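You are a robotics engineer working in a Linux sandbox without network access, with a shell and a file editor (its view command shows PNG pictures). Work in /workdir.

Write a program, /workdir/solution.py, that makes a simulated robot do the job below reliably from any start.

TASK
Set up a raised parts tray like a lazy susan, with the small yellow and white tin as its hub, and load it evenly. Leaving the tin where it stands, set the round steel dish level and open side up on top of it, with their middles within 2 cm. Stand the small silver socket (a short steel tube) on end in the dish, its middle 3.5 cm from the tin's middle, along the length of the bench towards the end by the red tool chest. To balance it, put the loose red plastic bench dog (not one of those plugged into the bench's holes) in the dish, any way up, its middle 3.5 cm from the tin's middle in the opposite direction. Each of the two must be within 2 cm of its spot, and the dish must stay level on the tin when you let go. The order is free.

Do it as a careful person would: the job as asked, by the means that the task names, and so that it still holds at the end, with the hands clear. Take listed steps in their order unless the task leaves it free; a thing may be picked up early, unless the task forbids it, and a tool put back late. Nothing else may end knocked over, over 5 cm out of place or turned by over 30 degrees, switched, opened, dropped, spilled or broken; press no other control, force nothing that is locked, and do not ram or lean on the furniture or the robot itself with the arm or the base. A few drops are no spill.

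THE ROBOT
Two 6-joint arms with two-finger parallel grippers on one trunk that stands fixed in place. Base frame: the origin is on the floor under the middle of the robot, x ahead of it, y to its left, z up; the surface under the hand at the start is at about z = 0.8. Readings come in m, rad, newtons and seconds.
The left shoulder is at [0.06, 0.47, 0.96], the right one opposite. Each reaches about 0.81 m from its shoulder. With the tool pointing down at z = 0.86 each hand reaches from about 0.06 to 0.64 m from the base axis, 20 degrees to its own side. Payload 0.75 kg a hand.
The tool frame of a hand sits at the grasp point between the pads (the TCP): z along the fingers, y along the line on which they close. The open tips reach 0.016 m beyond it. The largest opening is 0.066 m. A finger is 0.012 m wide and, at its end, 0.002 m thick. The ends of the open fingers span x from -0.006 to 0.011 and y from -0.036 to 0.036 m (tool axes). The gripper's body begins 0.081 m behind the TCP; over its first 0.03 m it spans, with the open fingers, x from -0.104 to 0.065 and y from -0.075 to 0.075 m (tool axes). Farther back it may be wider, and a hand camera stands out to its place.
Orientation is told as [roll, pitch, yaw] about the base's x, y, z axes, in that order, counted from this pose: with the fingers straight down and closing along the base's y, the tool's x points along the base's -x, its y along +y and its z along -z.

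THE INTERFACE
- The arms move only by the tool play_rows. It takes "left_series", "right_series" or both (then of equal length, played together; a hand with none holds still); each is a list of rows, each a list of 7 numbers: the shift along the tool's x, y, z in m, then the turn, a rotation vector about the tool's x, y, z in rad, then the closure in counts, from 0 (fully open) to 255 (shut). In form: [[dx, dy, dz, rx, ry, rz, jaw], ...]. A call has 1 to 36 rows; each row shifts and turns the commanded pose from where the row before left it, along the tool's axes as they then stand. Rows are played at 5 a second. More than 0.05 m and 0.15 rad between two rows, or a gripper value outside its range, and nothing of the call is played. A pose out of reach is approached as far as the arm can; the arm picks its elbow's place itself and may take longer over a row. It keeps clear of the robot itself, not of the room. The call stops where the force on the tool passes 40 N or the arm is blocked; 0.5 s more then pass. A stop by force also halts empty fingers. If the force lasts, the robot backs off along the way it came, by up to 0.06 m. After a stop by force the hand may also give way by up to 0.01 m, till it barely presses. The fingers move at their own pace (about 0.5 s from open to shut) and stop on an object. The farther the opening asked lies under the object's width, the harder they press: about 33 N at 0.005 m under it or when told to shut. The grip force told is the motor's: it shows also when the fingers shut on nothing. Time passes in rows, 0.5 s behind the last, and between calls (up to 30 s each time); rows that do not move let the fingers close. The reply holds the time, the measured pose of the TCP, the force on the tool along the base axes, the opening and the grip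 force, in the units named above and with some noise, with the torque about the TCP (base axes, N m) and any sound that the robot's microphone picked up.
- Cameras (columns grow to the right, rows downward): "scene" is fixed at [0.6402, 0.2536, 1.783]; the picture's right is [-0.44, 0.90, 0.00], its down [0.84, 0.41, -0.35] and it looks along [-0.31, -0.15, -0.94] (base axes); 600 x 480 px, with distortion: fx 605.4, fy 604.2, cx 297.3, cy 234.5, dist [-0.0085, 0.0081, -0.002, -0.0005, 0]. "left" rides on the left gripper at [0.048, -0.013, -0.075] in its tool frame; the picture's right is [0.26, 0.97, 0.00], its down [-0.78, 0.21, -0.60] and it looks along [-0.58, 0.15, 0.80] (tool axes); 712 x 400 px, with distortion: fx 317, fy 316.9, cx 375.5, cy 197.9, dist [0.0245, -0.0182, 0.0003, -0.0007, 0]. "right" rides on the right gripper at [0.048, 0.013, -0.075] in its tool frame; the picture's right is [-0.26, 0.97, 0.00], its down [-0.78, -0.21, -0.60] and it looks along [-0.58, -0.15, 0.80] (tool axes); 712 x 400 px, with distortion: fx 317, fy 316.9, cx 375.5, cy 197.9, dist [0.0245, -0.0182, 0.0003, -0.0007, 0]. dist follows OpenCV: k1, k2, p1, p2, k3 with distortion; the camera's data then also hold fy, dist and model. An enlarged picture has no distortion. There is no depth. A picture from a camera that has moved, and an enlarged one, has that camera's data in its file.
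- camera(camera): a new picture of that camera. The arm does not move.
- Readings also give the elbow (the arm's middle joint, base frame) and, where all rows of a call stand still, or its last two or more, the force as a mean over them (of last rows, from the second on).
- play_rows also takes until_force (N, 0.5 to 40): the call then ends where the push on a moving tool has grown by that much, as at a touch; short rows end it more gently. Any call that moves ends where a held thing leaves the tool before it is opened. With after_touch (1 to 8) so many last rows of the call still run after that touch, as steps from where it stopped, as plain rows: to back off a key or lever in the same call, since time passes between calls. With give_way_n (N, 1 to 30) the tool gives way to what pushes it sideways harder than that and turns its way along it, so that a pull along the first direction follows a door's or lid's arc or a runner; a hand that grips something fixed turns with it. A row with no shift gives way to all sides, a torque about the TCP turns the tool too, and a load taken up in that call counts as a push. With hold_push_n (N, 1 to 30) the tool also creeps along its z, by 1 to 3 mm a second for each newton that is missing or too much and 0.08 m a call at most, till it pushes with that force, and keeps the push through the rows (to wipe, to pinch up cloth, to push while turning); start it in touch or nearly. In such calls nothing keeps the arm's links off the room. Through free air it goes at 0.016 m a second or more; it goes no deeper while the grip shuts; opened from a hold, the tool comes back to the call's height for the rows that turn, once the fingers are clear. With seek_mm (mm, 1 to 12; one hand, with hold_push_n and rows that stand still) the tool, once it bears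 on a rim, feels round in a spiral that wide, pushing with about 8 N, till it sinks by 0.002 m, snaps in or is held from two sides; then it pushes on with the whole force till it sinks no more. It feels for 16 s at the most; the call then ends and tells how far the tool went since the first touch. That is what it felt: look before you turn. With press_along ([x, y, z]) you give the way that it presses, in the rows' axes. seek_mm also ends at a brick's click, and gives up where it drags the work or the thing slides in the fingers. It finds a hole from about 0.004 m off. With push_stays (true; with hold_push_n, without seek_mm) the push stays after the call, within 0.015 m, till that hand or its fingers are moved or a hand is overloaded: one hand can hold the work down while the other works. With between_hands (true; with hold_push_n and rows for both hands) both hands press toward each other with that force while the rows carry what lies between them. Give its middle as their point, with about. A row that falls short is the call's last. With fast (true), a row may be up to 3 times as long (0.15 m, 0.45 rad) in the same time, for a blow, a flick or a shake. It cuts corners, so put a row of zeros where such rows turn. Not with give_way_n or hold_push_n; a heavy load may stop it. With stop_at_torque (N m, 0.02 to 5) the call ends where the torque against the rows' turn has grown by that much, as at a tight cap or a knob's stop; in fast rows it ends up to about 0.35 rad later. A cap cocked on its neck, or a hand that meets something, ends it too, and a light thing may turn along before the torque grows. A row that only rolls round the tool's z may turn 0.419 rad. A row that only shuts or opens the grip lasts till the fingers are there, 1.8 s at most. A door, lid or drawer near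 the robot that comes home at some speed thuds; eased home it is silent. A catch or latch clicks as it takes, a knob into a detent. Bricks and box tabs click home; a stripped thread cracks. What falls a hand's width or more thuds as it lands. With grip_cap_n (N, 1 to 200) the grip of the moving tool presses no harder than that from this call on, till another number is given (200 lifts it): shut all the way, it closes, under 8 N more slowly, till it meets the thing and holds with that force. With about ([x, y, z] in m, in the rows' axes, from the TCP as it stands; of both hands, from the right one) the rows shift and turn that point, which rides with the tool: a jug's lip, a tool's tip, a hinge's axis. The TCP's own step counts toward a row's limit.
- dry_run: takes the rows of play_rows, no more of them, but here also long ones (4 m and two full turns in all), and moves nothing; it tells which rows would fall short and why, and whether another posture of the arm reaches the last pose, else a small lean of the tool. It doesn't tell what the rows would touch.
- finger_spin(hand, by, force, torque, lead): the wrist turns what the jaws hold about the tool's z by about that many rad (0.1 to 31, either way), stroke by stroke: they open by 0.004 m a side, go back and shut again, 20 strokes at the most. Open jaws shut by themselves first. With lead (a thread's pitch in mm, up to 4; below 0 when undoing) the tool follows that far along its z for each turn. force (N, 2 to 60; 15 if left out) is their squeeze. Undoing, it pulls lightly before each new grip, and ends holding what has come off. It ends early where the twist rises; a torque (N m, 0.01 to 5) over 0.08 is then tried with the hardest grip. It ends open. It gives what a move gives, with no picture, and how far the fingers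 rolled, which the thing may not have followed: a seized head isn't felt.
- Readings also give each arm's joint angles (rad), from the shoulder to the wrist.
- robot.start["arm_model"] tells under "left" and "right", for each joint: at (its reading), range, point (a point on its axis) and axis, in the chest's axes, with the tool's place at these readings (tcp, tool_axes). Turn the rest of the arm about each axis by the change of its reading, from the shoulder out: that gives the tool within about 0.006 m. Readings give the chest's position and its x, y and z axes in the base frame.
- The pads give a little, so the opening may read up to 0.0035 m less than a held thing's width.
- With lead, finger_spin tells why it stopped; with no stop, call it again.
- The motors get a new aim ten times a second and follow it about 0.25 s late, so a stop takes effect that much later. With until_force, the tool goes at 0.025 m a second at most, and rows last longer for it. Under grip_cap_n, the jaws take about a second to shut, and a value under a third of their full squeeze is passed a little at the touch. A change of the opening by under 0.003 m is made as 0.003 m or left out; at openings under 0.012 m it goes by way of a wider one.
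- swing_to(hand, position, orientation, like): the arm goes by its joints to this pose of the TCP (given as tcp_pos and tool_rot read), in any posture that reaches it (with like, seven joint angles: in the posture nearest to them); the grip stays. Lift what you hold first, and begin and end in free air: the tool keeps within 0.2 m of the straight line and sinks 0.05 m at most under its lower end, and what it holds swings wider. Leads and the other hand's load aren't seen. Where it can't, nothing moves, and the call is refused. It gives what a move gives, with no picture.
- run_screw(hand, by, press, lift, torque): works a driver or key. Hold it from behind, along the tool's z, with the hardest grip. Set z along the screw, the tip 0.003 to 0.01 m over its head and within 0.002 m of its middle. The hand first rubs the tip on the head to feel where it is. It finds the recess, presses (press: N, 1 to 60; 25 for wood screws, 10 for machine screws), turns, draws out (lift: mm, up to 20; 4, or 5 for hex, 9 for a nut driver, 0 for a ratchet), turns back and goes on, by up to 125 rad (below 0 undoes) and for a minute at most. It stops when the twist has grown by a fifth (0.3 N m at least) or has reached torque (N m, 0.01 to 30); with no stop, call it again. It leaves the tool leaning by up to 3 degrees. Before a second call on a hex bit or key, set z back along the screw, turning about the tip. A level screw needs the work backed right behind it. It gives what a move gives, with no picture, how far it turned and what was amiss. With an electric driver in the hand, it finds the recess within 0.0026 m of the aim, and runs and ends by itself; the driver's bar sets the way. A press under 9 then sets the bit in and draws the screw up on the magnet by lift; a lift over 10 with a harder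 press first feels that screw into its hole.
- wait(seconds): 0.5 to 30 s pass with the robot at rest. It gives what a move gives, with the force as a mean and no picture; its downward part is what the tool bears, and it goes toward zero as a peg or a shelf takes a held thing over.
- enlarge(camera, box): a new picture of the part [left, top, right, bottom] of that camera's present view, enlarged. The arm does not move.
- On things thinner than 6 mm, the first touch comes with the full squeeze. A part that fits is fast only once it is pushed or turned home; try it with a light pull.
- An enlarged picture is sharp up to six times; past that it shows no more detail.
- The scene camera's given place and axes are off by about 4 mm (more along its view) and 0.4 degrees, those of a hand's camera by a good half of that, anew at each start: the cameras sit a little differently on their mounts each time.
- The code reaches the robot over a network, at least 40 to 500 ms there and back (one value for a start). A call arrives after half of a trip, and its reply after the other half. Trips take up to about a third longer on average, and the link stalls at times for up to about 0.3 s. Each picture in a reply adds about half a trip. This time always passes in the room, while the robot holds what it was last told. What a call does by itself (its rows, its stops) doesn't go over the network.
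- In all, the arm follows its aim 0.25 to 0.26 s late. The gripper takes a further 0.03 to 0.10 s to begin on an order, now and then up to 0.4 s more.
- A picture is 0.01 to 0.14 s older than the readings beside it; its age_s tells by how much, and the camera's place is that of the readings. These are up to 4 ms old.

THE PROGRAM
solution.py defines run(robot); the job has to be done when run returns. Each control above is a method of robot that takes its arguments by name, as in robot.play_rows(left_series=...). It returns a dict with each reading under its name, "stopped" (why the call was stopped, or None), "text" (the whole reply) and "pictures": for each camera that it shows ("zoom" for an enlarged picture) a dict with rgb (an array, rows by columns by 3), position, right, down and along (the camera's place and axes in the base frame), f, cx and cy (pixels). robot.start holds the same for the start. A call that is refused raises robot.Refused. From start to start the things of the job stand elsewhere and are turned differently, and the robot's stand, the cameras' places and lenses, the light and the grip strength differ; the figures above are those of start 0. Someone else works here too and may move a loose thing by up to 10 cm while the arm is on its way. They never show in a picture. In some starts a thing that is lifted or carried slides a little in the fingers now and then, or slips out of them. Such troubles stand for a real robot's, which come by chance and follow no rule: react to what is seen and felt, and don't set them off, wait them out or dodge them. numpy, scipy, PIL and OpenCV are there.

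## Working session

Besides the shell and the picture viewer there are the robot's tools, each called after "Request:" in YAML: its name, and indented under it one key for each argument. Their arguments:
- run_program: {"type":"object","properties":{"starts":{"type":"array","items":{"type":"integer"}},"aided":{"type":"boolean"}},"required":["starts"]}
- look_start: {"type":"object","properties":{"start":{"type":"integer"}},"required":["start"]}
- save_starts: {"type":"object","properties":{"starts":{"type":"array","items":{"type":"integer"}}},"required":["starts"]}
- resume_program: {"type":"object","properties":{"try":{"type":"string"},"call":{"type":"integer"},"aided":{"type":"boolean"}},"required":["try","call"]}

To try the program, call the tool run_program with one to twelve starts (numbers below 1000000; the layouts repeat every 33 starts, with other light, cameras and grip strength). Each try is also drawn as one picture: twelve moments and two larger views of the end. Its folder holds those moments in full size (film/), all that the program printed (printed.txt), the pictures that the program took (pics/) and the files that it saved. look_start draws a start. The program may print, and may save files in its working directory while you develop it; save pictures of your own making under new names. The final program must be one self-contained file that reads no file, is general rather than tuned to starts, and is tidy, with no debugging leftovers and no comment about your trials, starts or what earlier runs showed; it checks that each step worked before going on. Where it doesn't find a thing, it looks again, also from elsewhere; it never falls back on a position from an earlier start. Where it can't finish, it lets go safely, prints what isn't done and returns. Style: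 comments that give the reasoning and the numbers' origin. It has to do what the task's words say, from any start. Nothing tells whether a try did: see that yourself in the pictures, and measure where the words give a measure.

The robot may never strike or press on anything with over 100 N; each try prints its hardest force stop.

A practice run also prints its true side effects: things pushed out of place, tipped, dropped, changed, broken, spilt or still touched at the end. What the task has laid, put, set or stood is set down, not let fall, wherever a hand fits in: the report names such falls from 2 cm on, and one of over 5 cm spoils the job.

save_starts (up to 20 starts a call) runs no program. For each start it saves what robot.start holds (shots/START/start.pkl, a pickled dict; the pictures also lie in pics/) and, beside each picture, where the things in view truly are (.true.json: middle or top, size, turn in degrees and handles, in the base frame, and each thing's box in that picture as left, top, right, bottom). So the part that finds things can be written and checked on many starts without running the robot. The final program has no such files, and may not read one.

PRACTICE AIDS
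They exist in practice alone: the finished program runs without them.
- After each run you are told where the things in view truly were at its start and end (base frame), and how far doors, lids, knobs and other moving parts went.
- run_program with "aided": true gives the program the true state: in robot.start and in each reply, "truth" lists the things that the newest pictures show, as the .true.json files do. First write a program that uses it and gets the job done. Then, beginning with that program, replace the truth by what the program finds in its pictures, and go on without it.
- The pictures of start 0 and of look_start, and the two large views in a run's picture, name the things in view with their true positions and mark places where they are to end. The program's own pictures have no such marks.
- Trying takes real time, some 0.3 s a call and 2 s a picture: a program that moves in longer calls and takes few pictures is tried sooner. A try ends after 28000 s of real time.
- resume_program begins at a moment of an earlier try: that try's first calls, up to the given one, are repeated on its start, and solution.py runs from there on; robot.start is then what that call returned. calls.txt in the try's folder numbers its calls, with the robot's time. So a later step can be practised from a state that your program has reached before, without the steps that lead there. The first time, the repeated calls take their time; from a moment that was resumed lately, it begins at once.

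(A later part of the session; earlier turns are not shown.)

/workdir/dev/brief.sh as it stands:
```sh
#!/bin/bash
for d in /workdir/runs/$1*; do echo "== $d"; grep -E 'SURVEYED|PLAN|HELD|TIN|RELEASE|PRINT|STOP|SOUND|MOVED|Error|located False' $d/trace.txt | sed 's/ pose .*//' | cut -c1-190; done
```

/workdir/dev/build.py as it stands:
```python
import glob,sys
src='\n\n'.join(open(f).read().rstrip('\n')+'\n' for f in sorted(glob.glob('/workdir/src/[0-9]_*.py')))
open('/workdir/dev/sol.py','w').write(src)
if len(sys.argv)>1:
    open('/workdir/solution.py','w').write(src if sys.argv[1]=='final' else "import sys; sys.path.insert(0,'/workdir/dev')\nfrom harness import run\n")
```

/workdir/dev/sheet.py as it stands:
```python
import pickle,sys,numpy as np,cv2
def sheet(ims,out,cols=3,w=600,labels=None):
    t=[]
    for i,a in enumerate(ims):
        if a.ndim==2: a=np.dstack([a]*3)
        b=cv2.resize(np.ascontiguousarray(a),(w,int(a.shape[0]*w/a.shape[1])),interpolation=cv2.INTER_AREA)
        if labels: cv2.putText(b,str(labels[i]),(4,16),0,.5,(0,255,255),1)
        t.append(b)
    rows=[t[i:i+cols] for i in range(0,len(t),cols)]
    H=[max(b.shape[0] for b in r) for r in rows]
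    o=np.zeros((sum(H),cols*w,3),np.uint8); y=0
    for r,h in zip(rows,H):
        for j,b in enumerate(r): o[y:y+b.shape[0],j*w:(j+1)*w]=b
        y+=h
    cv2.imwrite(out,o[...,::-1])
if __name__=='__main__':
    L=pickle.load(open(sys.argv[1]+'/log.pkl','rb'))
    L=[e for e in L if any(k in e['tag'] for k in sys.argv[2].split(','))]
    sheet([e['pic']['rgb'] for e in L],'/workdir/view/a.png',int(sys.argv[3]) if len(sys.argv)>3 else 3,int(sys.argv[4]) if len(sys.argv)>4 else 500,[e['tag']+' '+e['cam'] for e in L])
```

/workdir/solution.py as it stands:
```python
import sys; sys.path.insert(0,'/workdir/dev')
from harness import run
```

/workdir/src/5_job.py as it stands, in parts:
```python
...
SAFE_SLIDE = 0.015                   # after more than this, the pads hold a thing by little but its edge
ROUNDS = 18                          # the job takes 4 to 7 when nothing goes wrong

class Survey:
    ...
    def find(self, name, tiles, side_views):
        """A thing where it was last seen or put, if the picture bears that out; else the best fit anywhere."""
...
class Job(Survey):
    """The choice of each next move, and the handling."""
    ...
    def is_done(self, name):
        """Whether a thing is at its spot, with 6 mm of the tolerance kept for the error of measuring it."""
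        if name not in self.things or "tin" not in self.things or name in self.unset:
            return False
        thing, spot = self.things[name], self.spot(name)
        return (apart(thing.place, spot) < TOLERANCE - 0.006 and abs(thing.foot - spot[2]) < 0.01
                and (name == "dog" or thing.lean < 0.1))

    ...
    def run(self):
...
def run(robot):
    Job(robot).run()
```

```bash
cd /workdir && python dev/build.py final && cp solution.py dev/final_v3.py && bash dev/brief.sh 034
```

```text
== /workdir/runs/034_start333
[  4.1 c13 p11] SURVEYED dish 0.86 [ 0.  -0.3  0. ] tin 0.83 [0. 0. 0.] dog 0.93 [ 0.2 -0.1  0.5] socket 1.12 [ 0.1 -0.2  0. ]
[  4.1 c13 p11] PLAN dog right cost 0.91 spot [380. -80. 800.] tilt 10 width 0.027
[ 31.2 c26 p16]   HELD dog [ 4.2 -0.6 16.3] lean 1 width 27.2 | true [ 4.  -0.1 15.2] err [ 0.1 -0.5  1.1] tilt 0 foot 0.823
[ 34.5 c28 p17]   HELD dog [ 4.  -0.4 16.4] lean 0 width 27.2 | true [ 3.8 -0.6 15.2] err [0.2 0.1 1.2] tilt 1 foot 0.827
[ 47.0 c40 p18] RELEASE dog foot over support -1.2
[ 58.5 c49 p22] SURVEYED dish 0.86 [-0.  -0.3  0. ] tin 0.83 [-0. -0.  0.] dog 0.94 [ 0.1 -0.5 -0.5] socket 1.11 [ 0.  -0.2  0. ]
[ 58.5 c49 p22] PLAN dish left cost 3.49 spot [336.   74.7 872. ] tilt 20 width 0.002
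[ 83.1 c63 p28]   HELD dish [ 4.8 60.9 36.3] lean 1 width 2.4 | true [ 4.6 60.8 36.6] err [ 0.3  0.2 -0.3] tilt 0 foot 0.818
[ 87.2 c66 p30]   HELD dish [ 4.7 60.7 37. ] lean 0 width 2.4 | true [ 4.5 60.7 37.3] err [ 0.2  0.  -0.4] tilt 1 foot 0.843
[ 93.6 c70 p33]   HELD dish [ 5.  61.5 37.7] lean 0 width 2.4 | true [ 4.9 61.6 37.7] err [ 0. -0.  0.] tilt 0 foot 0.917
[106.6 c81 p34] RELEASE dish foot over support -2.1
[115.5 c88 p37] SURVEYED tin 0.83 [-1.  1.  0.] dish 0.80 [0.2 0.6 0. ] dog 0.92 [-0.1 -0.5 -0.5] socket 1.11 [ 0.2 -0.2  0. ]
[129.1 c93 p38] TIN moved [0. 0. 0.] fit 0.83 err [-1.  1.  0.]
[129.1 c93 p38] PLAN dog right cost 3.16 spot [336.   39.7 886. ] tilt 20 width 0.027
[153.6 c106 p43]   HELD dog [ 8.5 -0.2 16.6] lean 2 width 27.2 | true [ 8.8  0.  14.9] err [-0.4 -0.2  1.7] tilt 1 foot 0.821
[157.8 c108 p44]   HELD dog [ 8.2  0.  17.1] lean 1 width 27.2 | true [ 9.4  0.1 15.9] err [-1.3 -0.1  1.1] tilt 2 foot 0.909
[168.8 c118 p45] RELEASE dog foot over support -1.0
[177.9 c125 p48] SURVEYED tin 0.83 [-1. -0.  0.] dish 0.74 [ 0.2 -0.1  0. ] dog 0.95 [-0.5  1.   0.5] socket 1.11 [ 0.2 -0.1  0. ]
[177.9 c125 p48] PLAN socket right cost 6.02 spot [336.  109.7 886. ] tilt 30 width 0.018
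[206.1 c138 p53]   HELD socket [1.1 0.  7.7] lean 0 width 18.0 | true [1.7 0.3 7.8] err [-0.5 -0.3 -0.2] tilt 0 foot 0.822
[208.6 c140 p54]   HELD socket [1.1 0.  7.7] lean 0 width 18.0 | true [2.  0.2 8.2] err [-0.8 -0.2 -0.6] tilt 0 foot 0.849
[212.9 c142 p55]   HELD socket [1.1 0.  7.7] lean 1 width 18.0 | true [1.9 0.1 8.7] err [-0.8 -0.  -1. ] tilt 0 foot 0.916
[224.4 c153 p56] RELEASE socket foot over support -0.7
[236.8 c160 p59] SURVEYED tin 0.83 [-1. -0.  0.] dish 0.74 [ 0.2 -0.1  0. ] dog 0.94 [-0.5  1.1  0.5] socket 0.84 [-0.2  0.6  0. ]
[236.8 c160 p59] PRINT The dish is on the tin, with the socket and the dog at their spots.
== /workdir/runs/034_start344
[  3.6 c13 p11] SURVEYED dish 0.84 [0.2 0.1 0. ] tin 0.79 [0. 0. 0.] dog 1.02 [-0.3  0.8  0.5] socket 1.05 [-0.9  1.8  0. ]
[  3.6 c13 p11] PLAN dish left cost 3.21 spot [381.4  32.6 872. ] tilt 20 width 0.002
[ 36.8 c27 p17]   HELD dish [ -2.  -60.9  35.7] lean 3 width 3.4 | true [ -2.5 -60.7  35.7] err [ 0.4 -0.2  0.1] tilt 2 foot 0.813
[ 43.0 c31 p20]   HELD dish [ -3.2 -61.3  37.5] lean 1 width 3.4 | true [ -2.4 -61.4  35.7] err [-0.7  0.   1.8] tilt 1 foot 0.913
[ 57.3 c42 p21] RELEASE dish foot over support -2.5
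[ 67.8 c49 p24] SURVEYED tin 0.79 [-1.  1.  0.] dish 0.86 [-0.1 -0.4  0. ] dog 1.01 [-0.3  0.8  0.5] socket 1.05 [-0.9  1.8  0. ]
[ 82.8 c54 p25] TIN moved [0. 0. 0.] fit 0.79 err [-1.  1.  0.]
[ 82.8 c54 p25] PLAN dog right cost 3.14 spot [381.4  -2.4 886. ] tilt 20 width 0.044
[ 97.7 c60 p27] MOVED bench dog [0.431, -0.097, 0.82] -> [0.441, -0.085, 0.822] tilt 11 since pic 26
[100.2 c61 p27] MOVED bench dog [0.441, -0.085, 0.822] -> [0.488, -0.043, 0.82] tilt 180 since pic 27
[100.2 c62 p28] PRINT Setback: the dog is not where it was.
[109.3 c76 p39] SURVEYED tin 0.79 [-1.  1.  0.] dish 0.86 [-0.2 -0.2  0. ] dog 1.02 [-0.5  1.1  0.5] socket 1.06 [-0.9  1.8  0. ]
[109.3 c76 p39] PLAN dog right cost 4.27 spot [381.4  -2.4 886. ] tilt 30 width 0.019
[143.7 c91 p44]   HELD dog [-3.5  0.4 15.7] lean 2 width 18.7 | true [-3.4  0.4 12.5] err [-0.1 -0.   3.2] tilt 180 foot 0.822
[146.8 c92 p44] STOPPED stopped in row 4 (right hand): the held thing left the tool; the commanded
[146.8 c92 p44] PRINT Setback: the right arm was stopped: stopped in row 4 (right hand): the held thing left the tool; the commanded
[155.2 c97 p47] SURVEYED tin 0.79 [-1.  1.  0.] dish 0.86 [-0.2 -0.2  0. ] dog 1.02 [-0.2  1.1  0.5] socket 1.06 [-0.9  1.8  0. ]
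[155.2 c97 p47] PLAN dog right cost 4.26 spot [381.4  -2.4 886. ] tilt 30 width 0.019
[185.3 c110 p52]   HELD dog [-5.3  0.2 17.7] lean 0 width 18.7 | true [-4.2  0.5 12.8] err [-1.1 -0.2  4.9] tilt 180 foot 0.822
[189.7 c112 p53]   HELD dog [-5.1  0.5 17.3] lean 0 width 18.7 | true [-4.4  0.  13.6] err [-0.7  0.4  3.7] tilt 179 foot 0.912
[202.2 c123 p54] RELEASE dog foot over support -3.8
[214.0 c130 p57] SURVEYED tin 0.79 [-1.  1.  0.] dish 0.86 [-0.  -0.1  0. ] dog 0.99 [ 0.  -0.   0.5] socket 1.06 [-0.9  1.7  0. ]
[214.0 c130 p57] PLAN socket right cost 0.91 spot [ 380. -120.  800.] tilt 0 width 0.018
[242.4 c144 p62]   HELD socket [ 1.3 -0.   7.5] lean 0 width 17.7 | true [ 1.  -1.8  7. ] err [0.3 1.8 0.6] tilt 0 foot 0.822
[244.9 c146 p63]   HELD socket [ 1.3 -0.   7.5] lean 1 width 17.7 | true [ 0.6 -0.9  7.7] err [ 0.7  0.9 -0.1] tilt 1 foot 0.828
[248.9 c148 p64]   HELD socket [ 1.3 -0.   7.5] lean 0 width 16.0 | true [-1.6  0.1 16. ] err [ 2.9 -0.2 -8.4] tilt 5 foot 0.813
[257.3 c155 p65] RELEASE socket foot over support 7.5
[269.8 c163 p68] SURVEYED tin 0.79 [-1.  1.  0.] dish 0.87 [ 0.  -0.1  0. ] dog 0.99 [-0.  -0.   0.5] socket 1.08 [-0.1  0.6  0. ]
[269.8 c163 p68] PLAN socket right cost 4.03 spot [381.4  67.6 886. ] tilt 28 width 0.018
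[294.4 c176 p73]   HELD socket [0.1 0.  7.2] lean 0 width 17.3 | true [1.1 0.6 6.3] err [-0.9 -0.6  0.9] tilt 1 foot 0.822
[299.3 c178 p74]  look right located False
[299.3 c178 p74]   HELD socket [0.1 0.  7.2] lean 0 width 17.3 | true [ 1.9 -1.3  8.1] err [-1.8  1.3 -0.9] tilt 0 foot 0.907
[301.4 c180 p75]  look right located False
[310.5 c187 p75] RELEASE socket foot over support 0.7
[320.0 c194 p78] SURVEYED tin 0.79 [-1.  1.  0.] dish 0.85 [ 0.  -0.1  0. ] dog 0.99 [0.  0.1 0.5] socket 0.70 [0.8 0.3 0. ]
[320.0 c194 p78] PRINT The dish is on the tin, with the socket and the dog at their spots.
== /workdir/runs/034_start345
[  5.2 c14 p12] SURVEYED dish 0.75 [0.4 0.8 0. ] tin 0.82 [0. 0. 0.] dog 1.00 [-0.8 -1.6  0.5] socket 1.10 [ 0.5 -0.7  0. ]
[  5.2 c14 p12] PLAN dish right cost 3.41 spot [ 439.5 -152.7  872. ] tilt 20 width 0.002
[ 41.2 c27 p16] MOVED steel parts dish [0.478, 0.032, 0.821] -> [0.48, 0.028, 0.822] tilt 2 since pic 16
[ 42.6 c30 p18]   HELD dish [  8.1 -61.9  35.9] lean 2 width 2.5 | true [  8.3 -60.7  35.2] err [-0.2 -1.2  0.7] tilt 1 foot 0.81
[ 50.0 c34 p21]   HELD dish [  8.3 -61.4  34. ] lean 2 width 2.5 | true [  8.  -61.1  35.4] err [ 0.3 -0.3 -1.4] tilt 1 foot 0.913
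[ 64.0 c43 p22] RELEASE dish foot over support 1.0
[ 73.9 c50 p25] SURVEYED tin 0.82 [-1. -1.  0.] dish 0.77 [0.7 0.3 0. ] dog 1.00 [-0.8 -1.6  0.5] socket 1.07 [ 0.4 -0.8  0. ]
[ 92.3 c55 p26] TIN moved [0. 0. 0.] fit 0.82 err [-1. -1.  0.]
[ 92.3 c55 p26] PLAN dog right cost 3.01 spot [ 439.5 -187.7  886. ] tilt nan width 0.027
[118.9 c68 p31]   HELD dog [ 2.8 -0.6 15.4] lean 1 width 26.9 | true [ 1.7 -1.4 14.9] err [1.1 0.8 0.6] tilt 0 foot 0.819
[122.6 c70 p32]   HELD dog [ 2.7 -0.5 15.4] lean 1 width 26.9 | true [ 1.5 -0.4 15.4] err [ 1.3 -0.1 -0. ] tilt 1 foot 0.825
[127.0 c72 p33]   HELD dog [ 3.  -0.4 14.1] lean 1 width 26.9 | true [ 2.2 -0.6 15.4] err [ 0.8  0.2 -1.3] tilt 1 foot 0.912
[139.4 c81 p34] RELEASE dog foot over support 1.0
[150.5 c88 p37] SURVEYED tin 0.82 [-1. -1.  0.] dish 0.72 [-0.4 -0.6  0. ] dog 0.99 [-0.5 -0.5  0.5] socket 1.07 [ 0.6 -0.8  0. ]
[150.5 c88 p37] PLAN socket right cost 5.05 spot [ 439.5 -117.7  886. ] tilt 10 width 0.018
[181.6 c101 p42]   HELD socket [ 2.2 -0.  10.4] lean 0 width 16.2 | true [ 1.6  0.6 10.4] err [ 0.7 -0.6  0.1] tilt 1 foot 0.822
[186.7 c103 p43]   HELD socket [ 2.2 -0.  10.4] lean 1 width 16.2 | true [ 3.6  0.4 12. ] err [-1.4 -0.4 -1.6] tilt 1 foot 0.908
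[199.6 c113 p44] RELEASE socket foot over support -0.0
[210.3 c120 p47] SURVEYED tin 0.82 [-1. -1.  0.] dish 0.73 [-0.2 -0.3  0. ] dog 0.99 [ 0.3 -0.4  0.5] socket 0.75 [ 0.2 -0.2  0. ]
[210.3 c120 p47] PRINT The dish is on the tin, with the socket and the dog at their spots.
== /workdir/runs/034_start357
[  4.0 c13 p11] SURVEYED dish 0.80 [-0.3  1.1  0. ] tin 0.80 [0. 0. 0.] dog 1.02 [-0.5 -0.3  0.5] socket 1.12 [-0.1 -0.4  0. ]
[  4.0 c13 p11] PLAN dish left cost 3.41 spot [395.8  23.5 872. ] tilt 20 width 0.002
[ 40.5 c27 p17]   HELD dish [  1.3 -61.1  35.4] lean 1 width 2.3 | true [  0.8 -61.9  35.9] err [ 0.5  0.9 -0.5] tilt 1 foot 0.814
[ 45.6 c30 p19]   HELD dish [  1.5 -61.2  35.5] lean 1 width 2.5 | true [  1.5 -62.1  36.7] err [ 0.   0.9 -1.2] tilt 1 foot 0.843
[ 52.6 c34 p22]   HELD dish [  0.7 -61.2  36.9] lean 2 width 2.5 | true [  0.3 -60.8  36.8] err [ 0.3 -0.4  0.1] tilt 1 foot 0.911
[ 67.6 c44 p23] RELEASE dish foot over support -1.9
[ 78.2 c51 p26] SURVEYED tin 0.80 [-1.  1.  0.] dish 0.70 [-0.9 -0.3  0. ] dog 1.02 [-0.4 -0.4  0.5] socket 1.13 [-0.1 -0.4  0. ]
[ 95.5 c56 p27] TIN moved [0. 0. 0.] fit 0.80 err [-1.  1.  0.]
[ 95.5 c56 p27] PLAN dog right cost 3.35 spot [395.8 -11.5 886. ] tilt 15 width 0.027
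[123.1 c69 p32]   HELD dog [-1.9 -1.  16.5] lean 1 width 26.9 | true [-1.3  0.1 15.4] err [-0.6 -1.1  1.2] tilt 0 foot 0.821
[127.4 c70 p32] STOPPED stopped in row 9 (right hand): the held thing left the tool; the commanded
[127.4 c70 p32] PRINT Setback: the right arm was stopped: stopped in row 9 (right hand): the held thing left the tool; the commanded
[137.1 c84 p43] SURVEYED tin 0.80 [-1.  1.  0.] dish 0.70 [-1.  -0.4  0. ] dog 1.02 [-0.5  0.1 -0.5] socket 1.11 [-0.1 -0.4  0. ]
[137.1 c84 p43] PLAN dog right cost 3.15 spot [395.8 -11.5 886. ] tilt 15 width 0.027
[173.6 c97 p48]   HELD dog [-0.9 -1.1 17.9] lean 1 width 26.9 | true [ 0.4  0.2 15.7] err [-1.4 -1.3  2.1] tilt 0 foot 0.823
[177.0 c99 p49]   HELD dog [-1.1 -1.2 18.4] lean 0 width 26.9 | true [ 0.3 -0.1 16.3] err [-1.5 -1.2  2.1] tilt 1 foot 0.856
[181.6 c101 p50]   HELD dog [-0.3 -0.6 17.5] lean 1 width 26.9 | true [-0.3  0.1 16. ] err [ 0.1 -0.7  1.5] tilt 1 foot 0.914
[195.9 c111 p51] RELEASE dog foot over support 0.9
[208.5 c118 p54] SURVEYED tin 0.80 [-1.  0.  0.] dish 0.68 [-0.2 -0.   0. ] dog 0.94 [ 0.3 -0.3  0.5] socket 1.12 [-0.1 -0.4  0. ]
[208.5 c118 p54] PLAN socket right cost 0.77 spot [ 500. -160.  800.] tilt 0 width 0.018
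[238.2 c131 p59]   HELD socket [ 3.8 -0.   6.7] lean 0 width 17.7 | true [ 3.3 -0.6  7.1] err [ 0.4  0.5 -0.5] tilt 0 foot 0.823
[241.8 c133 p60]   HELD socket [ 3.8 -0.   6.7] lean 0 width 17.7 | true [3.2 0.2 6.7] err [ 0.5 -0.2  0. ] tilt 0 foot 0.823
[255.0 c143 p61] RELEASE socket foot over support -1.1
[268.5 c151 p64] SURVEYED tin 0.80 [-1.  0.  0.] dish 0.68 [-0.3  0.1  0. ] dog 0.94 [ 0.4 -0.3  0.5] socket 1.12 [ 0.2 -0.5  0. ]
[268.5 c151 p64] PLAN socket right cost 4.17 spot [395.8  58.5 886. ] tilt 28 width 0.018
[299.3 c167 p69]   HELD socket [ 6.8 -0.   9.2] lean 0 width 18.2 | true [ 6.4 -0.5  9.2] err [0.4 0.5 0.1] tilt 1 foot 0.82
[301.9 c169 p70]   HELD socket [ 6.8 -0.   9.2] lean 0 width 18.2 | true [ 6.1 -0.8  9.1] err [0.7 0.7 0.1] tilt 1 foot 0.85
[307.0 c171 p71]  look right located False
[307.0 c171 p71]   HELD socket [ 6.8 -0.   9.2] lean 0 width 18.2 | true [ 6.3 -1.1 10.2] err [ 0.5  1.1 -1. ] tilt 1 foot 0.91
[310.6 c174 p72]  look right located False
[321.7 c182 p72] RELEASE socket foot over support -1.1
[332.4 c189 p75] SURVEYED tin 0.80 [-1.  0.  0.] dish 0.66 [-0.2 -0.6  0. ] dog 0.94 [ 0.1 -0.1  0.5] socket 0.79 [ 0.5 -0.4  0. ]
[332.4 c189 p75] PRINT The dish is on the tin, with the socket and the dog at their spots.
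== /workdir/runs/034_start362
[  3.8 c12 p10] SURVEYED dish 0.86 [-0.8  0.8  0. ] tin 0.82 [0. 0. 0.] dog 0.94 [-0.6 -0.6  0.5] socket 1.11 [ 0.5 -1.3  0. ]
[  3.8 c12 p10] PLAN dog right cost 1.34 spot [ 380. -200.  800.] tilt 0 width 0.044
[ 34.9 c27 p15]   HELD dog [ 3.9 -0.3 14.1] lean 2 width 44.0 | true [ 3.8  1.1 13.4] err [ 0.1 -1.4  0.7] tilt 0 foot 0.823
[ 37.4 c29 p16]   HELD dog [ 3.9 -0.2 14.2] lean 1 width 44.0 | true [ 4.   0.6 13.5] err [-0.  -0.8  0.7] tilt 0 foot 0.825
[ 41.3 c31 p17]   HELD dog [ 3.6 -0.6 15.4] lean 1 width 44.0 | true [ 5.2  1.6 13.8] err [-1.6 -2.2  1.6] tilt 1 foot 0.825
[ 53.1 c41 p18] RELEASE dog foot over support -1.8
[ 64.5 c50 p22] SURVEYED dish 0.86 [-0.8  0.9  0. ] tin 0.82 [ 0. -0.  0.] dog 1.01 [ 0.2 -1.1 -0.5] socket 1.11 [ 0.5 -1.1  0. ]
[ 64.5 c50 p22] PLAN dish left cost 3.25 spot [383.7 -19.3 872. ] tilt 20 width 0.002
[ 89.0 c64 p28]   HELD dish [  7.1 -60.6  34.5] lean 0 width 2.5 | true [  6.3 -61.2  35.3] err [ 0.8  0.6 -0.9] tilt 1 foot 0.815
[ 93.4 c67 p30]   HELD dish [  6.7 -60.8  36.3] lean 1 width 2.5 | true [  6.  -61.4  36.7] err [ 0.7  0.6 -0.4] tilt 1 foot 0.854
[ 99.7 c71 p33]   HELD dish [  5.8 -60.3  35.6] lean 1 width 2.5 | true [  6.2 -60.9  36.7] err [-0.4  0.5 -1.1] tilt 1 foot 0.911
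[113.6 c82 p34] RELEASE dish foot over support -1.0
[123.4 c89 p37] SURVEYED tin 0.82 [0. 1. 0.] dish 0.84 [-0.4  0.5  0. ] dog 1.00 [ 0.2 -1.2 -0.5] socket 1.11 [ 0.5 -1.1  0. ]
[138.9 c94 p38] TIN moved [0. 0. 0.] fit 0.82 err [0. 1. 0.]
[138.9 c94 p38] PLAN dog right cost 2.58 spot [383.7 -54.3 886. ] tilt 10 width 0.027
[160.6 c107 p43]   HELD dog [ 3.6 -0.5 17. ] lean 1 width 27.0 | true [ 2.7  0.8 15. ] err [ 0.9 -1.3  2. ] tilt 0 foot 0.821
[165.0 c109 p44]   HELD dog [ 3.8 -0.6 15.8] lean 1 width 27.0 | true [ 3.6  0.3 17.1] err [ 0.3 -0.8 -1.3] tilt 1 foot 0.91
[175.1 c118 p45] RELEASE dog foot over support 0.7
[184.8 c125 p48] SURVEYED tin 0.82 [0. 1. 0.] dish 0.82 [-0.4  0.3  0. ] dog 1.03 [0.6 0.2 0.5] socket 1.11 [ 0.6 -1.3  0. ]
[184.8 c125 p48] PLAN socket right cost 3.43 spot [383.7  15.7 886. ] tilt 20 width 0.018
[207.8 c138 p53]   HELD socket [ 4.  -0.   5.9] lean 0 width 17.0 | true [3.7 0.6 6.6] err [ 0.2 -0.6 -0.8] tilt 0 foot 0.82
[209.9 c140 p54]   HELD socket [ 4.  -0.   5.9] lean 0 width 17.0 | true [3.3 0.8 6.5] err [ 0.6 -0.8 -0.6] tilt 0 foot 0.849
[214.3 c142 p55]   HELD socket [ 4.  -0.   5.9] lean 1 width 14.5 | true [ 4.9 -0.7  3.8] err [-0.9  0.6  2.1] tilt 4 foot 0.907
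[215.8 c144 p56]  look right located False
[226.5 c152 p56] RELEASE socket foot over support -2.7
[235.2 c155 p56] MOVED bench dog [0.386, -0.045, 0.906] -> [0.402, -0.013, 0.908] tilt 90 since pic 56
[236.0 c166 p66] SURVEYED tin 0.82 [0. 1. 0.] dish 0.77 [-0.8  0.5  0. ] dog 1.07 [0.  0.1 0. ] socket 0.75 [0.  1.5 0. ]
[236.0 c166 p66] PLAN dog right cost 1.70 spot [383.7 -54.3 886. ] tilt 10 width 0.027
[258.0 c176 p70]  look right located False
[263.4 c179 p71]   HELD dog [-9.6 -0.6  4.7] lean 89 width 27.0 | true [-7.3 -0.1  6.5] err [-2.3 -0.5 -1.8] tilt 90 foot 0.91
[271.3 c181 p72]   HELD dog [-10.   -0.5   6. ] lean 62 width 27.0 | true [-8.4  0.4  4.6] err [-1.6 -0.8  1.5] tilt 65 foot 0.895
[282.2 c191 p73] RELEASE dog foot over support -1.9
[293.3 c198 p76] SURVEYED tin 0.82 [0. 1. 0.] dish 0.79 [-0.4 -0.3  0. ] dog 0.93 [-0.4  0.8  0.7] socket 0.79 [0.7 0.7 0. ]
[293.3 c198 p76] PRINT The dish is on the tin, with the socket and the dog at their spots.
```

```bash
cd /workdir && awk '/c138 p53/,/c166 p66/' runs/034_start362/trace.txt | cut -c1-220; ls runs/034_start362 runs/034_start362/film; cat dev/show.py | head -40
```

```text
[207.8 c138 p53]  look right located True pose [ 473.  -220.7  841.5] jump [-0.   0.1  0.3] 0.1deg errors [ 18.6  -2.   -0.6 -69.2   5.6  56.   -3.   -6.2  -1.2]
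[207.8 c138 p53]   HELD socket [ 4.  -0.   5.9] lean 0 width 17.0 | true [3.7 0.6 6.6] err [ 0.2 -0.6 -0.8] tilt 0 foot 0.82
[207.8 c138 p53] SET_DOWN
[209.9 c139 p53]  follow right n 3 to [ 446.  -188.3  869.9] err [ 0.  -0.6  0. ] 0.2deg q [0.58, 0.56, 1.57, 0.2, 0.66, -0.4] sag [0, 0, 2, 5, -2, -4]
[209.9 c140 p54]  look right located True pose [ 445.8 -188.   870.2] jump [-0.2  0.9  0.3] 0.1deg errors [ 18.6  -0.2  -4.  -69.7   7.9  58.   -3.6  -5.7  -0.9]
[209.9 c140 p54]   HELD socket [ 4.  -0.   5.9] lean 0 width 17.0 | true [3.3 0.8 6.5] err [ 0.6 -0.8 -0.6] tilt 0 foot 0.849
[214.3 c141 p54]  follow right n 13 to [384.1  17.4 931.9] err [-1.9  0.9 -2. ] 0.5deg q [0.93, 0.85, 0.87, 0.21, 1.09, -0.47] sag [0, -1, -2, 2, 1, 0]
[214.3 c142 p55]  look right located True pose [380.9  18.  927.3] jump [-1.3 -0.2 -2.6] 0.6deg errors [ 18.9   7.2  -8.8 -60.4  -0.1  58.   -5.   -8.8  -1.6]
[214.3 c142 p55]   HELD socket [ 4.  -0.   5.9] lean 1 width 14.5 | true [ 4.9 -0.7  3.8] err [-0.9  0.6  2.1] tilt 4 foot 0.907
[215.8 c143 p55]  follow right n 1 to [384.1  17.4 924.9] err [-1.3 -0.2 -0.8] 0.4deg q [0.93, 0.86, 0.86, 0.2, 1.1, -0.47] sag [0, -1, -3, 2, 0, 3]
[215.8 c144 p56]  look right located False pose [382.8  17.2 924.1] jump [0. 0. 0.] 0.0deg errors [ 18.9   7.2  -8.8 -60.4  -0.1  58.   -5.   -8.8  -1.6]
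[219.1 c145 p56]  follow right n 1 to [384.1  17.4 920.9] err [-0.1  0.1 -0.9] 0.2deg q [0.93, 0.87, 0.87, 0.19, 1.09, -0.46] sag [0, -1, -3, 2, 0, 3]
[220.1 c146 p56]  follow right n 1 to [384.1  17.4 917.9] err [-0.9  1.  -0.1] 0.2deg q [0.93, 0.87, 0.87, 0.2, 1.08, -0.46] sag [0, -1, -3, 2, 0, 3]
[221.1 c147 p56]  follow right n 1 to [384.1  17.4 914.9] err [-0.9  1.   1.6] 0.2deg q [0.93, 0.87, 0.87, 0.2, 1.07, -0.46] sag [0, -1, -3, 2, 0, 3]
[222.3 c148 p56]  follow right n 1 to [384.1  17.4 911.9] err [-1.1  1.  -1.1] 0.2deg q [0.93, 0.87, 0.89, 0.2, 1.06, -0.47] sag [0, -1, -3, 2, 0, 3]
[223.3 c149 p56]  follow right n 1 to [384.1  17.4 908.9] err [-1.1  1.2 -0.4] 0.3deg q [0.93, 0.87, 0.89, 0.2, 1.05, -0.47] sag [0, -1, -3, 2, 0, 3]
[224.3 c150 p56]  follow right n 1 to [384.1  17.4 905.9] err [-0.9  1.   0.4] 0.1deg q [0.93, 0.88, 0.89, 0.2, 1.05, -0.47] sag [0, -1, -3, 2, 0, 3]
[225.3 c151 p56]  follow right n 1 to [384.1  17.4 902.9] err [0.6 1.8 1.8] 0.5deg q [0.93, 0.88, 0.9, 0.2, 1.03, -0.47] sag [0, -1, -3, 2, 0, 3]
[226.5 c152 p56]  follow right n 1 to [384.1  17.4 899.9] err [1.5 2.6 4.5] 1.0deg q [0.93, 0.88, 0.9, 0.2, 1.02, -0.48] sag [0, -1, -3, 2, 0, 3]
[226.5 c152 p56] RELEASE socket foot over support -2.7
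[228.4 c153 p56]  jaw right 38 -> 38.2 force 0.1 shift [-0.3 -0.5  0.4]
[230.4 c154 p56]  follow right n 3 to [379.4  -1.2 960.8] err [-0.3 -1.3  0.7] 0.3deg q [0.91, 0.75, 0.93, 0.2, 1.13, -0.48] sag [0, 3, -3, 4, -1, 0]
[235.2 c155 p56] MOVED bench dog [0.386, -0.045, 0.906] -> [0.402, -0.013, 0.908] tilt 90 since pic 56
[235.2 c155 p56]  follow right n 20 to [  60.  -219.8 1050. ] err [ 0.2 -0.1 -0.6] 0.2deg q [1.53, -0.14, 1.76, 0.06, 1.53, -0.08] sag [0, 3, -3, 4, -1, 0]
[236.0 c157 p57]   fit dish fit 0.77 at [383.9 -20.7 893. ] foot 872.0 lean 0.0 | true d [-4.1 -8.7  0. ] foot 872 tilt 0 moved [-0.4  0.2  0. ] 0.0
[236.0 c157 p57]   rest dish fit 0.77 at [384.3 -20.7 893. ] foot 872.0 lean 0.0 | true d [-3.7 -8.7  0. ] foot 872 tilt 0
[236.0 c158 p58]   fit dog fit 0.67 at [397.5 -23.1 906.5] foot 886.0 lean 0.0 | true d [ -4.5 -10.1  -1.5] foot 886 tilt 90 moved [14.2 30.9  0. ] 8.3
[236.0 c158 p58]   rest dog fit 0.65 at [396.1 -23.4 906.5] foot 886.0 lean 0.0 | true d [ -5.9 -10.4  -1.5] foot 886 tilt 90
[236.0 c165 p65]   rest dog fit 1.07 at [398.7 -22.1 908. ] foot 886.0 lean 90.0 | true d [-3.3 -9.1  0. ] foot 886 tilt 90
[236.0 c166 p66]   fit socket fit 0.75 at [384.7  17.3 900. ] foot 886.0 lean 0.0 | true d [-3.3 -7.7  0. ] foot 886 tilt 0 moved [1.  1.5 0. ] 0.0
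runs/034_start362:
calls.txt
film
film.png
log.pkl
pics
printed.txt
sol_used.txt
solution.py
trace.txt

runs/034_start362/film:
00_0s.png
01_22s.png
02_41s.png
03_57s.png
04_75s.png
05_93s.png
06_123s.png
07_150s.png
08_179s.png
09_214s.png
10_252s.png
11_295s.png
"""show.py RUN n,n,a-b [cols] [width]: the logged pictures with the fits drawn in."""
import sys; sys.path.insert(0,'/workdir/dev')
from sol import *
import pickle,glob
from sheet import sheet
def load(run):
    d=run if run.startswith('runs') else sorted(glob.glob(f'/workdir/runs/{run}*'))[-1]
    return pickle.load(open(d+'/log.pkl','rb'))
def picture(e): return dict(e['pic'],rgb=cv2.imdecode(e['pic']['rgb'],1))
def draw(im,v,th,col=(0,255,0)):
    if th.name=='dish': L=[ring(DISH_RADIUS,DISH_HEIGHT/2-.0005,90),ring(FLOOR_RADIUS,FLOOR_HEIGHT-DISH_HEIGHT/2,90)]
    elif th.name=='tin': L=[ring(TIN_RADIUS,TIN_HEIGHT/2,60),ring(STICKER_RADIUS,STICKER_HEIGHT-TIN_HEIGHT/2)]
    elif th.name=='socket': L=[ring(SOCKET_RADIUS,h*SOCKET_HEIGHT/2) for h in(1,-1)]
    else: L=[]
    P=[v.project(th.to_world(l)) for l in L] or [cv2.convexHull(v.project(th.to_world(p)).astype(np.float32)) for p in PARTS['dog']]
    for p in P: cv2.polylines(im,[np.clip(p*16,-1e6,1e6).astype(np.int32)],True,col,1,16,4)
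def numbers(a): return [n for part in a.split(',') for n in (range(int(part.split('-')[0]),int(part.split('-')[-1])+1))]
def view_of(L,n):
    e=[e for e in L if e['kind']=='pic' and e['n']==n][0]; v=View(picture(e))
    k=[k for k in L if k['kind']=='look' and k['n']==n]
    if k:
        k=k[0]; v.pose=Pose(*k['mount'])
        for f in(1,-1):
            for part in finger_hulls(k['opening'],f): v.hide(part)
        v.pose=Pose(*k['pose']).carry(Pose(*k['mount']))
    return v,e,k
if __name__=='__main__':
    L=load(sys.argv[1]); ims=[];lab=[]
    for n in numbers(sys.argv[2]):
        e=[e for e in L if e['kind']=='pic' and e['n']==n]
        if not e: continue
        v=View(picture(e[0])); im=np.uint8(255*(v.rgb/255)**.75); t=str(n)
        for f in [f for f in L if f['kind']=='fit' and f['n']==n][-3:]:
            draw(im,v.seen_from(Pose(*f['cam'])),Thing(f['place'],f['axes'],f['name'])); t+=f" {f['name']} {f['fit']:.2f}"
        ims.append(im); lab.append(t)
    sheet(ims,'/workdir/view/a.png',int(sys.argv[3]) if len(sys.argv)>3 else 3,int(sys.argv[4]) if len(sys.argv)>4 else 500,lab)
```

View /workdir/runs/034_start362/film.png

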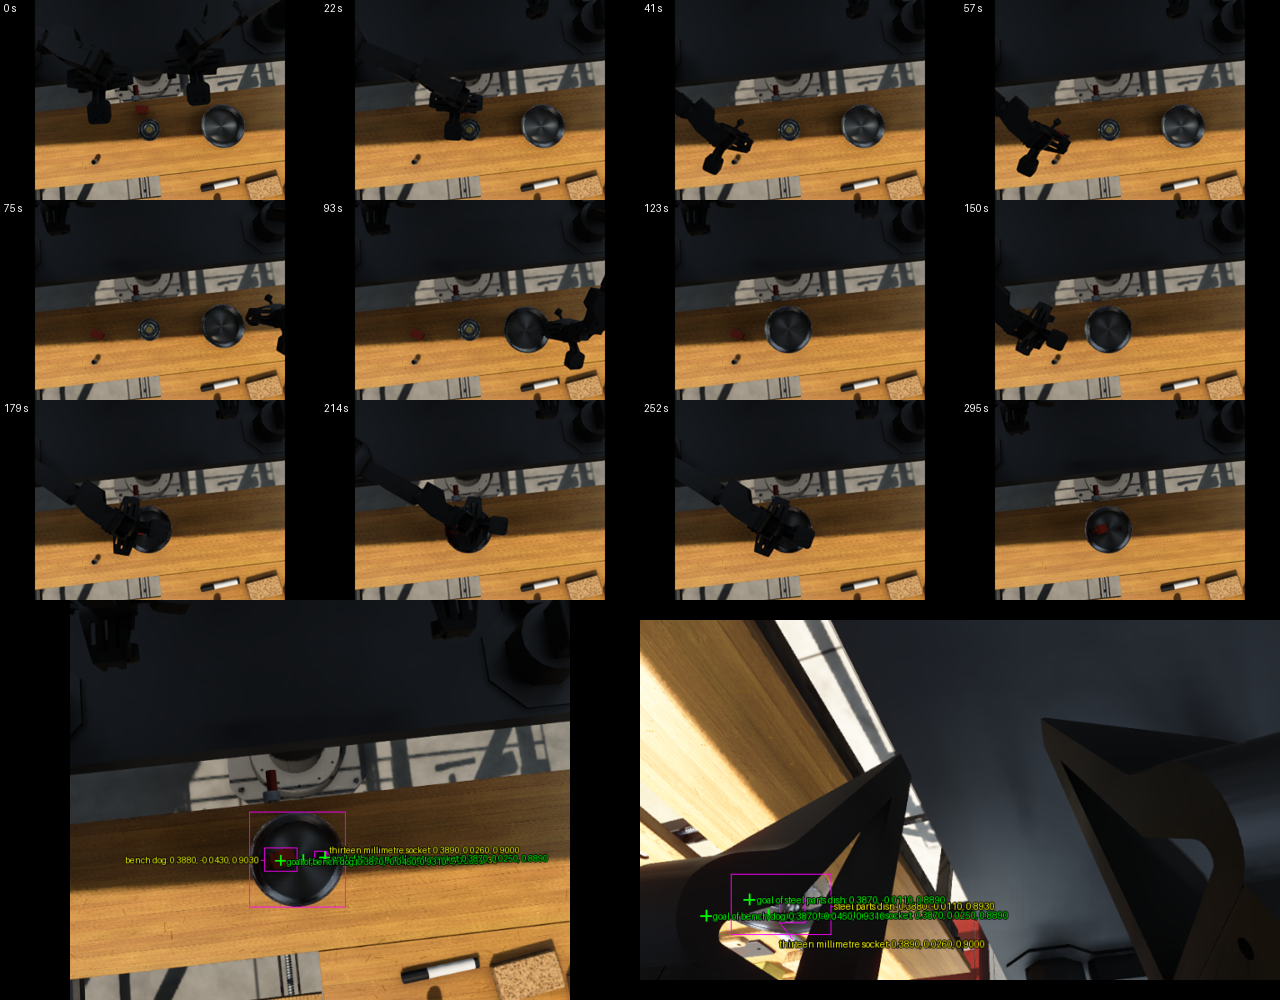

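```bash
cd /workdir && python - <<'E'
p='src/5_job.py'; s=open(p).read()
old='ROUNDS = 18                          # the job takes 4 to 7 when nothing goes wrong'
new='ROUNDS = 18                          # three moves, up to three by way of the bench, and twice that for setbacks'
assert old in s; open(p,'w').write(s.replace(old,new))
E
cat > dev/scenario.py <<'E'
def scenario(robot):
    job = Job(robot); find = job.find
    def fake(name, *a):
        if name == 'dog' and (job.is_done('dish') or fake.gone):
            fake.gone = True
            return None
        return find(name, *a)
    fake.gone = False
    job.find = fake
    job.run()
E
python dev/build.py stub
```

```text
(no output)
```

Request:
run_program:
  starts: [345]
  aided: true

```text
start 345: the program ran to its end; ended at 316 s after 183 calls; force stops 0; side effects: none; picture: runs/035_start345/film.png
truly, at the start (base frame, m): steel parts dish middle [0.478, 0.032, 0.821], turned 178.0 degrees; small wax polish tin middle [0.442, -0.155, 0.836], turned -90.0 degrees; thirteen millimetre socket middle [0.53, -0.255, 0.814], turned 31.0 degrees; bench dog middle [0.288, -0.41, 0.82], turned 102.0 degrees; left vice crank middle [0.353, -0.051, 0.739], turned to 0.0 degrees (shut -144.0, open 4680.0); marker cap middle [0.605, 0.165, 0.81], turned 5.0 degrees; marker pen middle [0.6, 0.216, 0.809], turned 5.0 degrees; vice jaw middle [0.676, -0.367, 0.789], slid to 0.0 (shut -0.002, open 0.065); steel spacer middle [0.751, -0.539, 0.805], turned -90.0 degrees; left seat bracket middle [0.781, -0.363, 0.816], turned -90.0 degrees
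truly, at the end (base frame, m): steel parts dish middle [0.443, -0.155, 0.893], turned 137.0 degrees; small wax polish tin middle [0.443, -0.153, 0.836], turned -91.0 degrees; thirteen millimetre socket middle [0.442, -0.12, 0.9], turned -21.0 degrees; bench dog middle [0.288, -0.41, 0.82], turned 102.0 degrees
truly, parts that move: left vice crank turns from -144 (shut) to 4680 (open) degrees: 0 at the start, 0 to 0 on the way, 0 at the end; vice jaw slides from -2 (shut) to 65 (open) mm: 0 at the start, 0 to 0 on the way, 0 at the end
Setback: the socket is not where it was.
Setback: the dog is not to be seen.
Setback: the dog is not to be seen.
Not done: the dog.
sim 311s real 375s cpu 61s pics 76
```

```bash
cd /workdir && mv dev/scenario.py dev/scenario_lost.py && python dev/build.py final && cp solution.py dev/final_v3.py && rm -rf src_v3 && cp -r src src_v3 && md5sum solution.py && python -m pyflakes solution.py 2>&1 | head; python -c "import ast;ast.parse(open('solution.py').read())"; grep -nE 'open\(|pickle|truth|import ' solution.py; wc -l solution.py; ls shots | sort -n | tr '\n' ' '
```

```text
bcb96174ee906effec424f3e52e53d09  solution.py
python3.13: No module named pyflakes
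13:import copy
14:import functools
15:import itertools
16:from dataclasses import dataclass, field, replace
18:import cv2
19:import numpy as np
20:from scipy.optimize import approx_fprime, least_squares
21:from scipy.spatial.transform import Rotation
1638 solution.py
0 1 2 3 4 5 6 7 8 9 10 11 12 13 14 15 16 17 18 19 20 21 22 23 24 25 26 27 28 29 30 31 32 33 34 35 36 37 38 39 40 41 42 43 44 45 46 47 48 49 50 51 52 66 67 68 69 70 71 72 73 74 75 76 77 78 79 80 81 82 83 84 85 99 100 101 102 103 104 105 106 107 108 109 110 111 112 113 114 115 116 117 118 
```

Request:
run_program:
  starts: [660,661,662,663,664,665]

```text
start 660: the program ran to its end; ended at 306 s after 165 calls; force stops 0; side effects: none; picture: runs/036_start660/film.png
truly, at the start (base frame, m): steel parts dish middle [0.469, 0.394, 0.821], turned -66.0 degrees; small wax polish tin middle [0.395, 0.075, 0.836], turned -90.0 degrees; thirteen millimetre socket middle [0.515, -0.101, 0.814], turned -36.0 degrees; bench dog middle [0.497, -0.186, 0.82], turned -156.0 degrees; left vice crank middle [0.353, -0.051, 0.739], turned to 0.0 degrees (shut -144.0, open 4680.0); marker pen middle [0.6, 0.216, 0.809], turned 5.0 degrees; marker cap middle [0.605, 0.165, 0.81], turned 5.0 degrees; sanding block middle [0.625, 0.355, 0.815], turned -82.0 degrees
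truly, at the end (base frame, m): steel parts dish middle [0.398, 0.074, 0.893], turned -100.0 degrees; small wax polish tin middle [0.395, 0.075, 0.836], turned -90.0 degrees; thirteen millimetre socket middle [0.397, 0.108, 0.9], turned -15.0 degrees; bench dog middle [0.394, 0.038, 0.906], turned -120.0 degrees
truly, parts that move: left vice crank turns from -144 (shut) to 4680 (open) degrees: 0 at the start, 0 to 0 on the way, 0 at the end; vice jaw slides from -2 (shut) to 65 (open) mm: 0 at the start, 0 to 0 on the way, 0 at the end
The dish is on the tin, with the socket and the dog at their spots.

start 661: the program ran to its end; ended at 236 s after 157 calls; force stops 0; side effects: none; picture: runs/036_start661/film.png
truly, at the start (base frame, m): steel parts dish middle [0.379, 0.393, 0.821], turned 94.0 degrees; small wax polish tin middle [0.339, 0.086, 0.836], turned -90.0 degrees; thirteen millimetre socket middle [0.522, 0.047, 0.814], turned 139.0 degrees; bench dog middle [0.361, -0.023, 0.82], turned 149.0 degrees; left vice crank middle [0.353, -0.051, 0.739], turned to 0.0 degrees (shut -144.0, open 4680.0); marker pen middle [0.6, 0.216, 0.809], turned 5.0 degrees; marker cap middle [0.605, 0.165, 0.81], turned 5.0 degrees
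truly, at the end (base frame, m): steel parts dish middle [0.339, 0.085, 0.893], turned 35.0 degrees; small wax polish tin middle [0.34, 0.085, 0.836], turned -91.0 degrees; thirteen millimetre socket middle [0.339, 0.12, 0.9], turned 96.0 degrees; bench dog middle [0.338, 0.048, 0.906], turned 75.0 degrees
truly, parts that move: left vice crank turns from -144 (shut) to 4680 (open) degrees: 0 at the start, 0 to 0 on the way, 0 at the end; vice jaw slides from -2 (shut) to 65 (open) mm: 0 at the start, 0 to 0 on the way, 0 at the end
The dish is on the tin, with the socket and the dog at their spots.

start 662: the program ran to its end; ended at 227 s after 145 calls; force stops 0; side effects: none; picture: runs/036_start662/film.png
truly, at the start (base frame, m): steel parts dish middle [0.434, 0.326, 0.821], turned -11.0 degrees; small wax polish tin middle [0.335, 0.044, 0.836], turned -90.0 degrees; thirteen millimetre socket middle [0.491, -0.207, 0.814], turned 2.0 degrees; bench dog middle [0.453, -0.124, 0.82], turned -46.0 degrees; left vice crank middle [0.353, -0.001, 0.739], turned to 0.0 degrees (shut -144.0, open 4680.0); marker cap middle [0.605, 0.215, 0.81], turned 5.0 degrees; marker pen middle [0.6, 0.266, 0.809], turned 5.0 degrees
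truly, at the end (base frame, m): steel parts dish middle [0.336, 0.045, 0.893], turned -38.0 degrees; small wax polish tin middle [0.335, 0.043, 0.836], turned -89.0 degrees; thirteen millimetre socket middle [0.333, 0.078, 0.9], turned 17.0 degrees; bench dog middle [0.333, 0.009, 0.906], turned 60.0 degrees
truly, parts that move: left vice crank turns from -144 (shut) to 4680 (open) degrees: 0 at the start, 0 to 0 on the way, 0 at the end; vice jaw slides from -2 (shut) to 65 (open) mm: 0 at the start, 0 to 0 on the way, 0 at the end
Setback: the socket is not where it was.
The dish is on the tin, with the socket and the dog at their spots.

start 663: the program ran to its end; ended at 278 s after 186 calls; force stops 0; side effects: none; picture: runs/036_start663/film.png
truly, at the start (base frame, m): steel parts dish middle [0.37, 0.351, 0.821], turned 87.0 degrees; small wax polish tin middle [0.338, 0.083, 0.836], turned -90.0 degrees; thirteen millimetre socket middle [0.52, -0.081, 0.814], turned -7.0 degrees; bench dog middle [0.337, 0.004, 0.82], turned -66.0 degrees; left vice crank middle [0.353, -0.001, 0.739], turned to 0.0 degrees (shut -144.0, open 4680.0); marker pen middle [0.6, 0.266, 0.809], turned 5.0 degrees; marker cap middle [0.605, 0.215, 0.81], turned 5.0 degrees; sanding block middle [0.625, 0.405, 0.815], turned -82.0 degrees
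truly, at the end (base frame, m): steel parts dish middle [0.342, 0.083, 0.893], turned 53.0 degrees; small wax polish tin middle [0.339, 0.082, 0.836], turned -89.0 degrees; thirteen millimetre socket middle [0.337, 0.119, 0.9], turned -30.0 degrees; bench dog middle [0.337, 0.046, 0.906], turned -105.0 degrees
truly, parts that move: left vice crank turns from -144 (shut) to 4680 (open) degrees: 0 at the start, 0 to 0 on the way, 0 at the end; vice jaw slides from -2 (shut) to 65 (open) mm: 0 at the start, 0 to 0 on the way, 0 at the end
Setback: the dish has slid too far in the fingers, and needs a new grip.
Setback: the left arm was stopped: stopped in row 5 (left hand): the held thing left the tool; the commanded pose is now the measured one.
The dish is on the tin, with the socket and the dog at their spots.

start 664: the program ran to its end; ended at 216 s after 141 calls; force stops 0; side effects: none; picture: runs/036_start664/film.png
truly, at the start (base frame, m): steel parts dish middle [0.337, 0.232, 0.821], turned 172.0 degrees; small wax polish tin middle [0.338, 0.052, 0.836], turned -90.0 degrees; thirteen millimetre socket middle [0.493, -0.003, 0.814], turned 139.0 degrees; bench dog middle [0.393, -0.252, 0.82], turned 90.0 degrees; marker cap middle [0.605, 0.215, 0.81], turned 5.0 degrees; left vice crank middle [0.353, -0.001, 0.739], turned to 0.0 degrees (shut -144.0, open 4680.0); marker pen middle [0.6, 0.266, 0.809], turned 5.0 degrees; sanding block middle [0.625, 0.405, 0.815], turned -82.0 degrees
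truly, at the end (base frame, m): steel parts dish middle [0.339, 0.051, 0.893], turned 150.0 degrees; small wax polish tin middle [0.338, 0.051, 0.836], turned -90.0 degrees; thirteen millimetre socket middle [0.34, 0.089, 0.9], turned 132.0 degrees; bench dog middle [0.34, 0.018, 0.899], turned 0.0 degrees
truly, parts that move: left vice crank turns from -144 (shut) to 4680 (open) degrees: 0 at the start, 0 to 0 on the way, 0 at the end; vice jaw slides from -2 (shut) to 65 (open) mm: 0 at the start, 0 to 0 on the way, 0 at the end; right vice crank turns from -144 (shut) to 4680 (open) degrees: 0 at the start, 0 to 0 on the way, 0 at the end
Setback: the dog is not where it was.
The dish is on the tin, with the socket and the dog at their spots.

start 665: the program ran to its end; ended at 578 s after 328 calls; force stops 0; side effects: none; picture: runs/036_start665/film.png
truly, at the start (base frame, m): steel parts dish middle [0.443, 0.061, 0.821], turned -129.0 degrees; small wax polish tin middle [0.354, -0.108, 0.836], turned -90.0 degrees; thirteen millimetre socket middle [0.515, -0.279, 0.814], turned 73.0 degrees; bench dog middle [0.336, -0.379, 0.82], turned -77.0 degrees; left vice crank middle [0.353, 0.049, 0.739], turned to 0.0 degrees (shut -144.0, open 4680.0); right vice crank middle [0.353, -0.582, 0.739], turned to 0.0 degrees (shut -144.0, open 4680.0); vice jaw middle [0.676, -0.267, 0.789], slid to 0.0 (shut -0.002, open 0.065); marker cap middle [0.605, 0.265, 0.81], turned 5.0 degrees; steel spacer middle [0.751, -0.439, 0.805], turned -90.0 degrees; marker pen middle [0.6, 0.316, 0.809], turned 5.0 degrees; left seat bracket middle [0.781, -0.263, 0.816], turned -90.0 degrees; right seat bracket middle [0.819, -0.41, 0.816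], turned -90.0 degrees
truly, at the end (base frame, m): steel parts dish middle [0.359, -0.103, 0.893], turned -87.0 degrees; small wax polish tin middle [0.358, -0.106, 0.836], turned -92.0 degrees; thirteen millimetre socket middle [0.358, -0.071, 0.9], turned 134.0 degrees; bench dog middle [0.356, -0.142, 0.906], turned -179.0 degrees
truly, parts that move: left vice crank turns from -144 (shut) to 4680 (open) degrees: 0 at the start, 0 to 0 on the way, 0 at the end; right vice crank turns from -144 (shut) to 4680 (open) degrees: 0 at the start, 0 to 0 on the way, 0 at the end; vice jaw slides from -2 (shut) to 65 (open) mm: 0 at the start, 0 to 0 on the way, 0 at the end
Setback: the dog is not where it was.
Setback: the right arm was stopped: stopped in row 9 (right hand): the held thing left the tool; the commanded pose is now the measured one.
Setback: the right arm was stopped: stopped in row 7 (right hand): the held thing left the tool; the commanded pose is now the measured one.
Setback: the right arm was stopped: stopped in row 5 (right hand): the held thing left the tool; the commanded pose is now the measured one.
The dish is on the tin, with the socket and the dog at their spots.
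```

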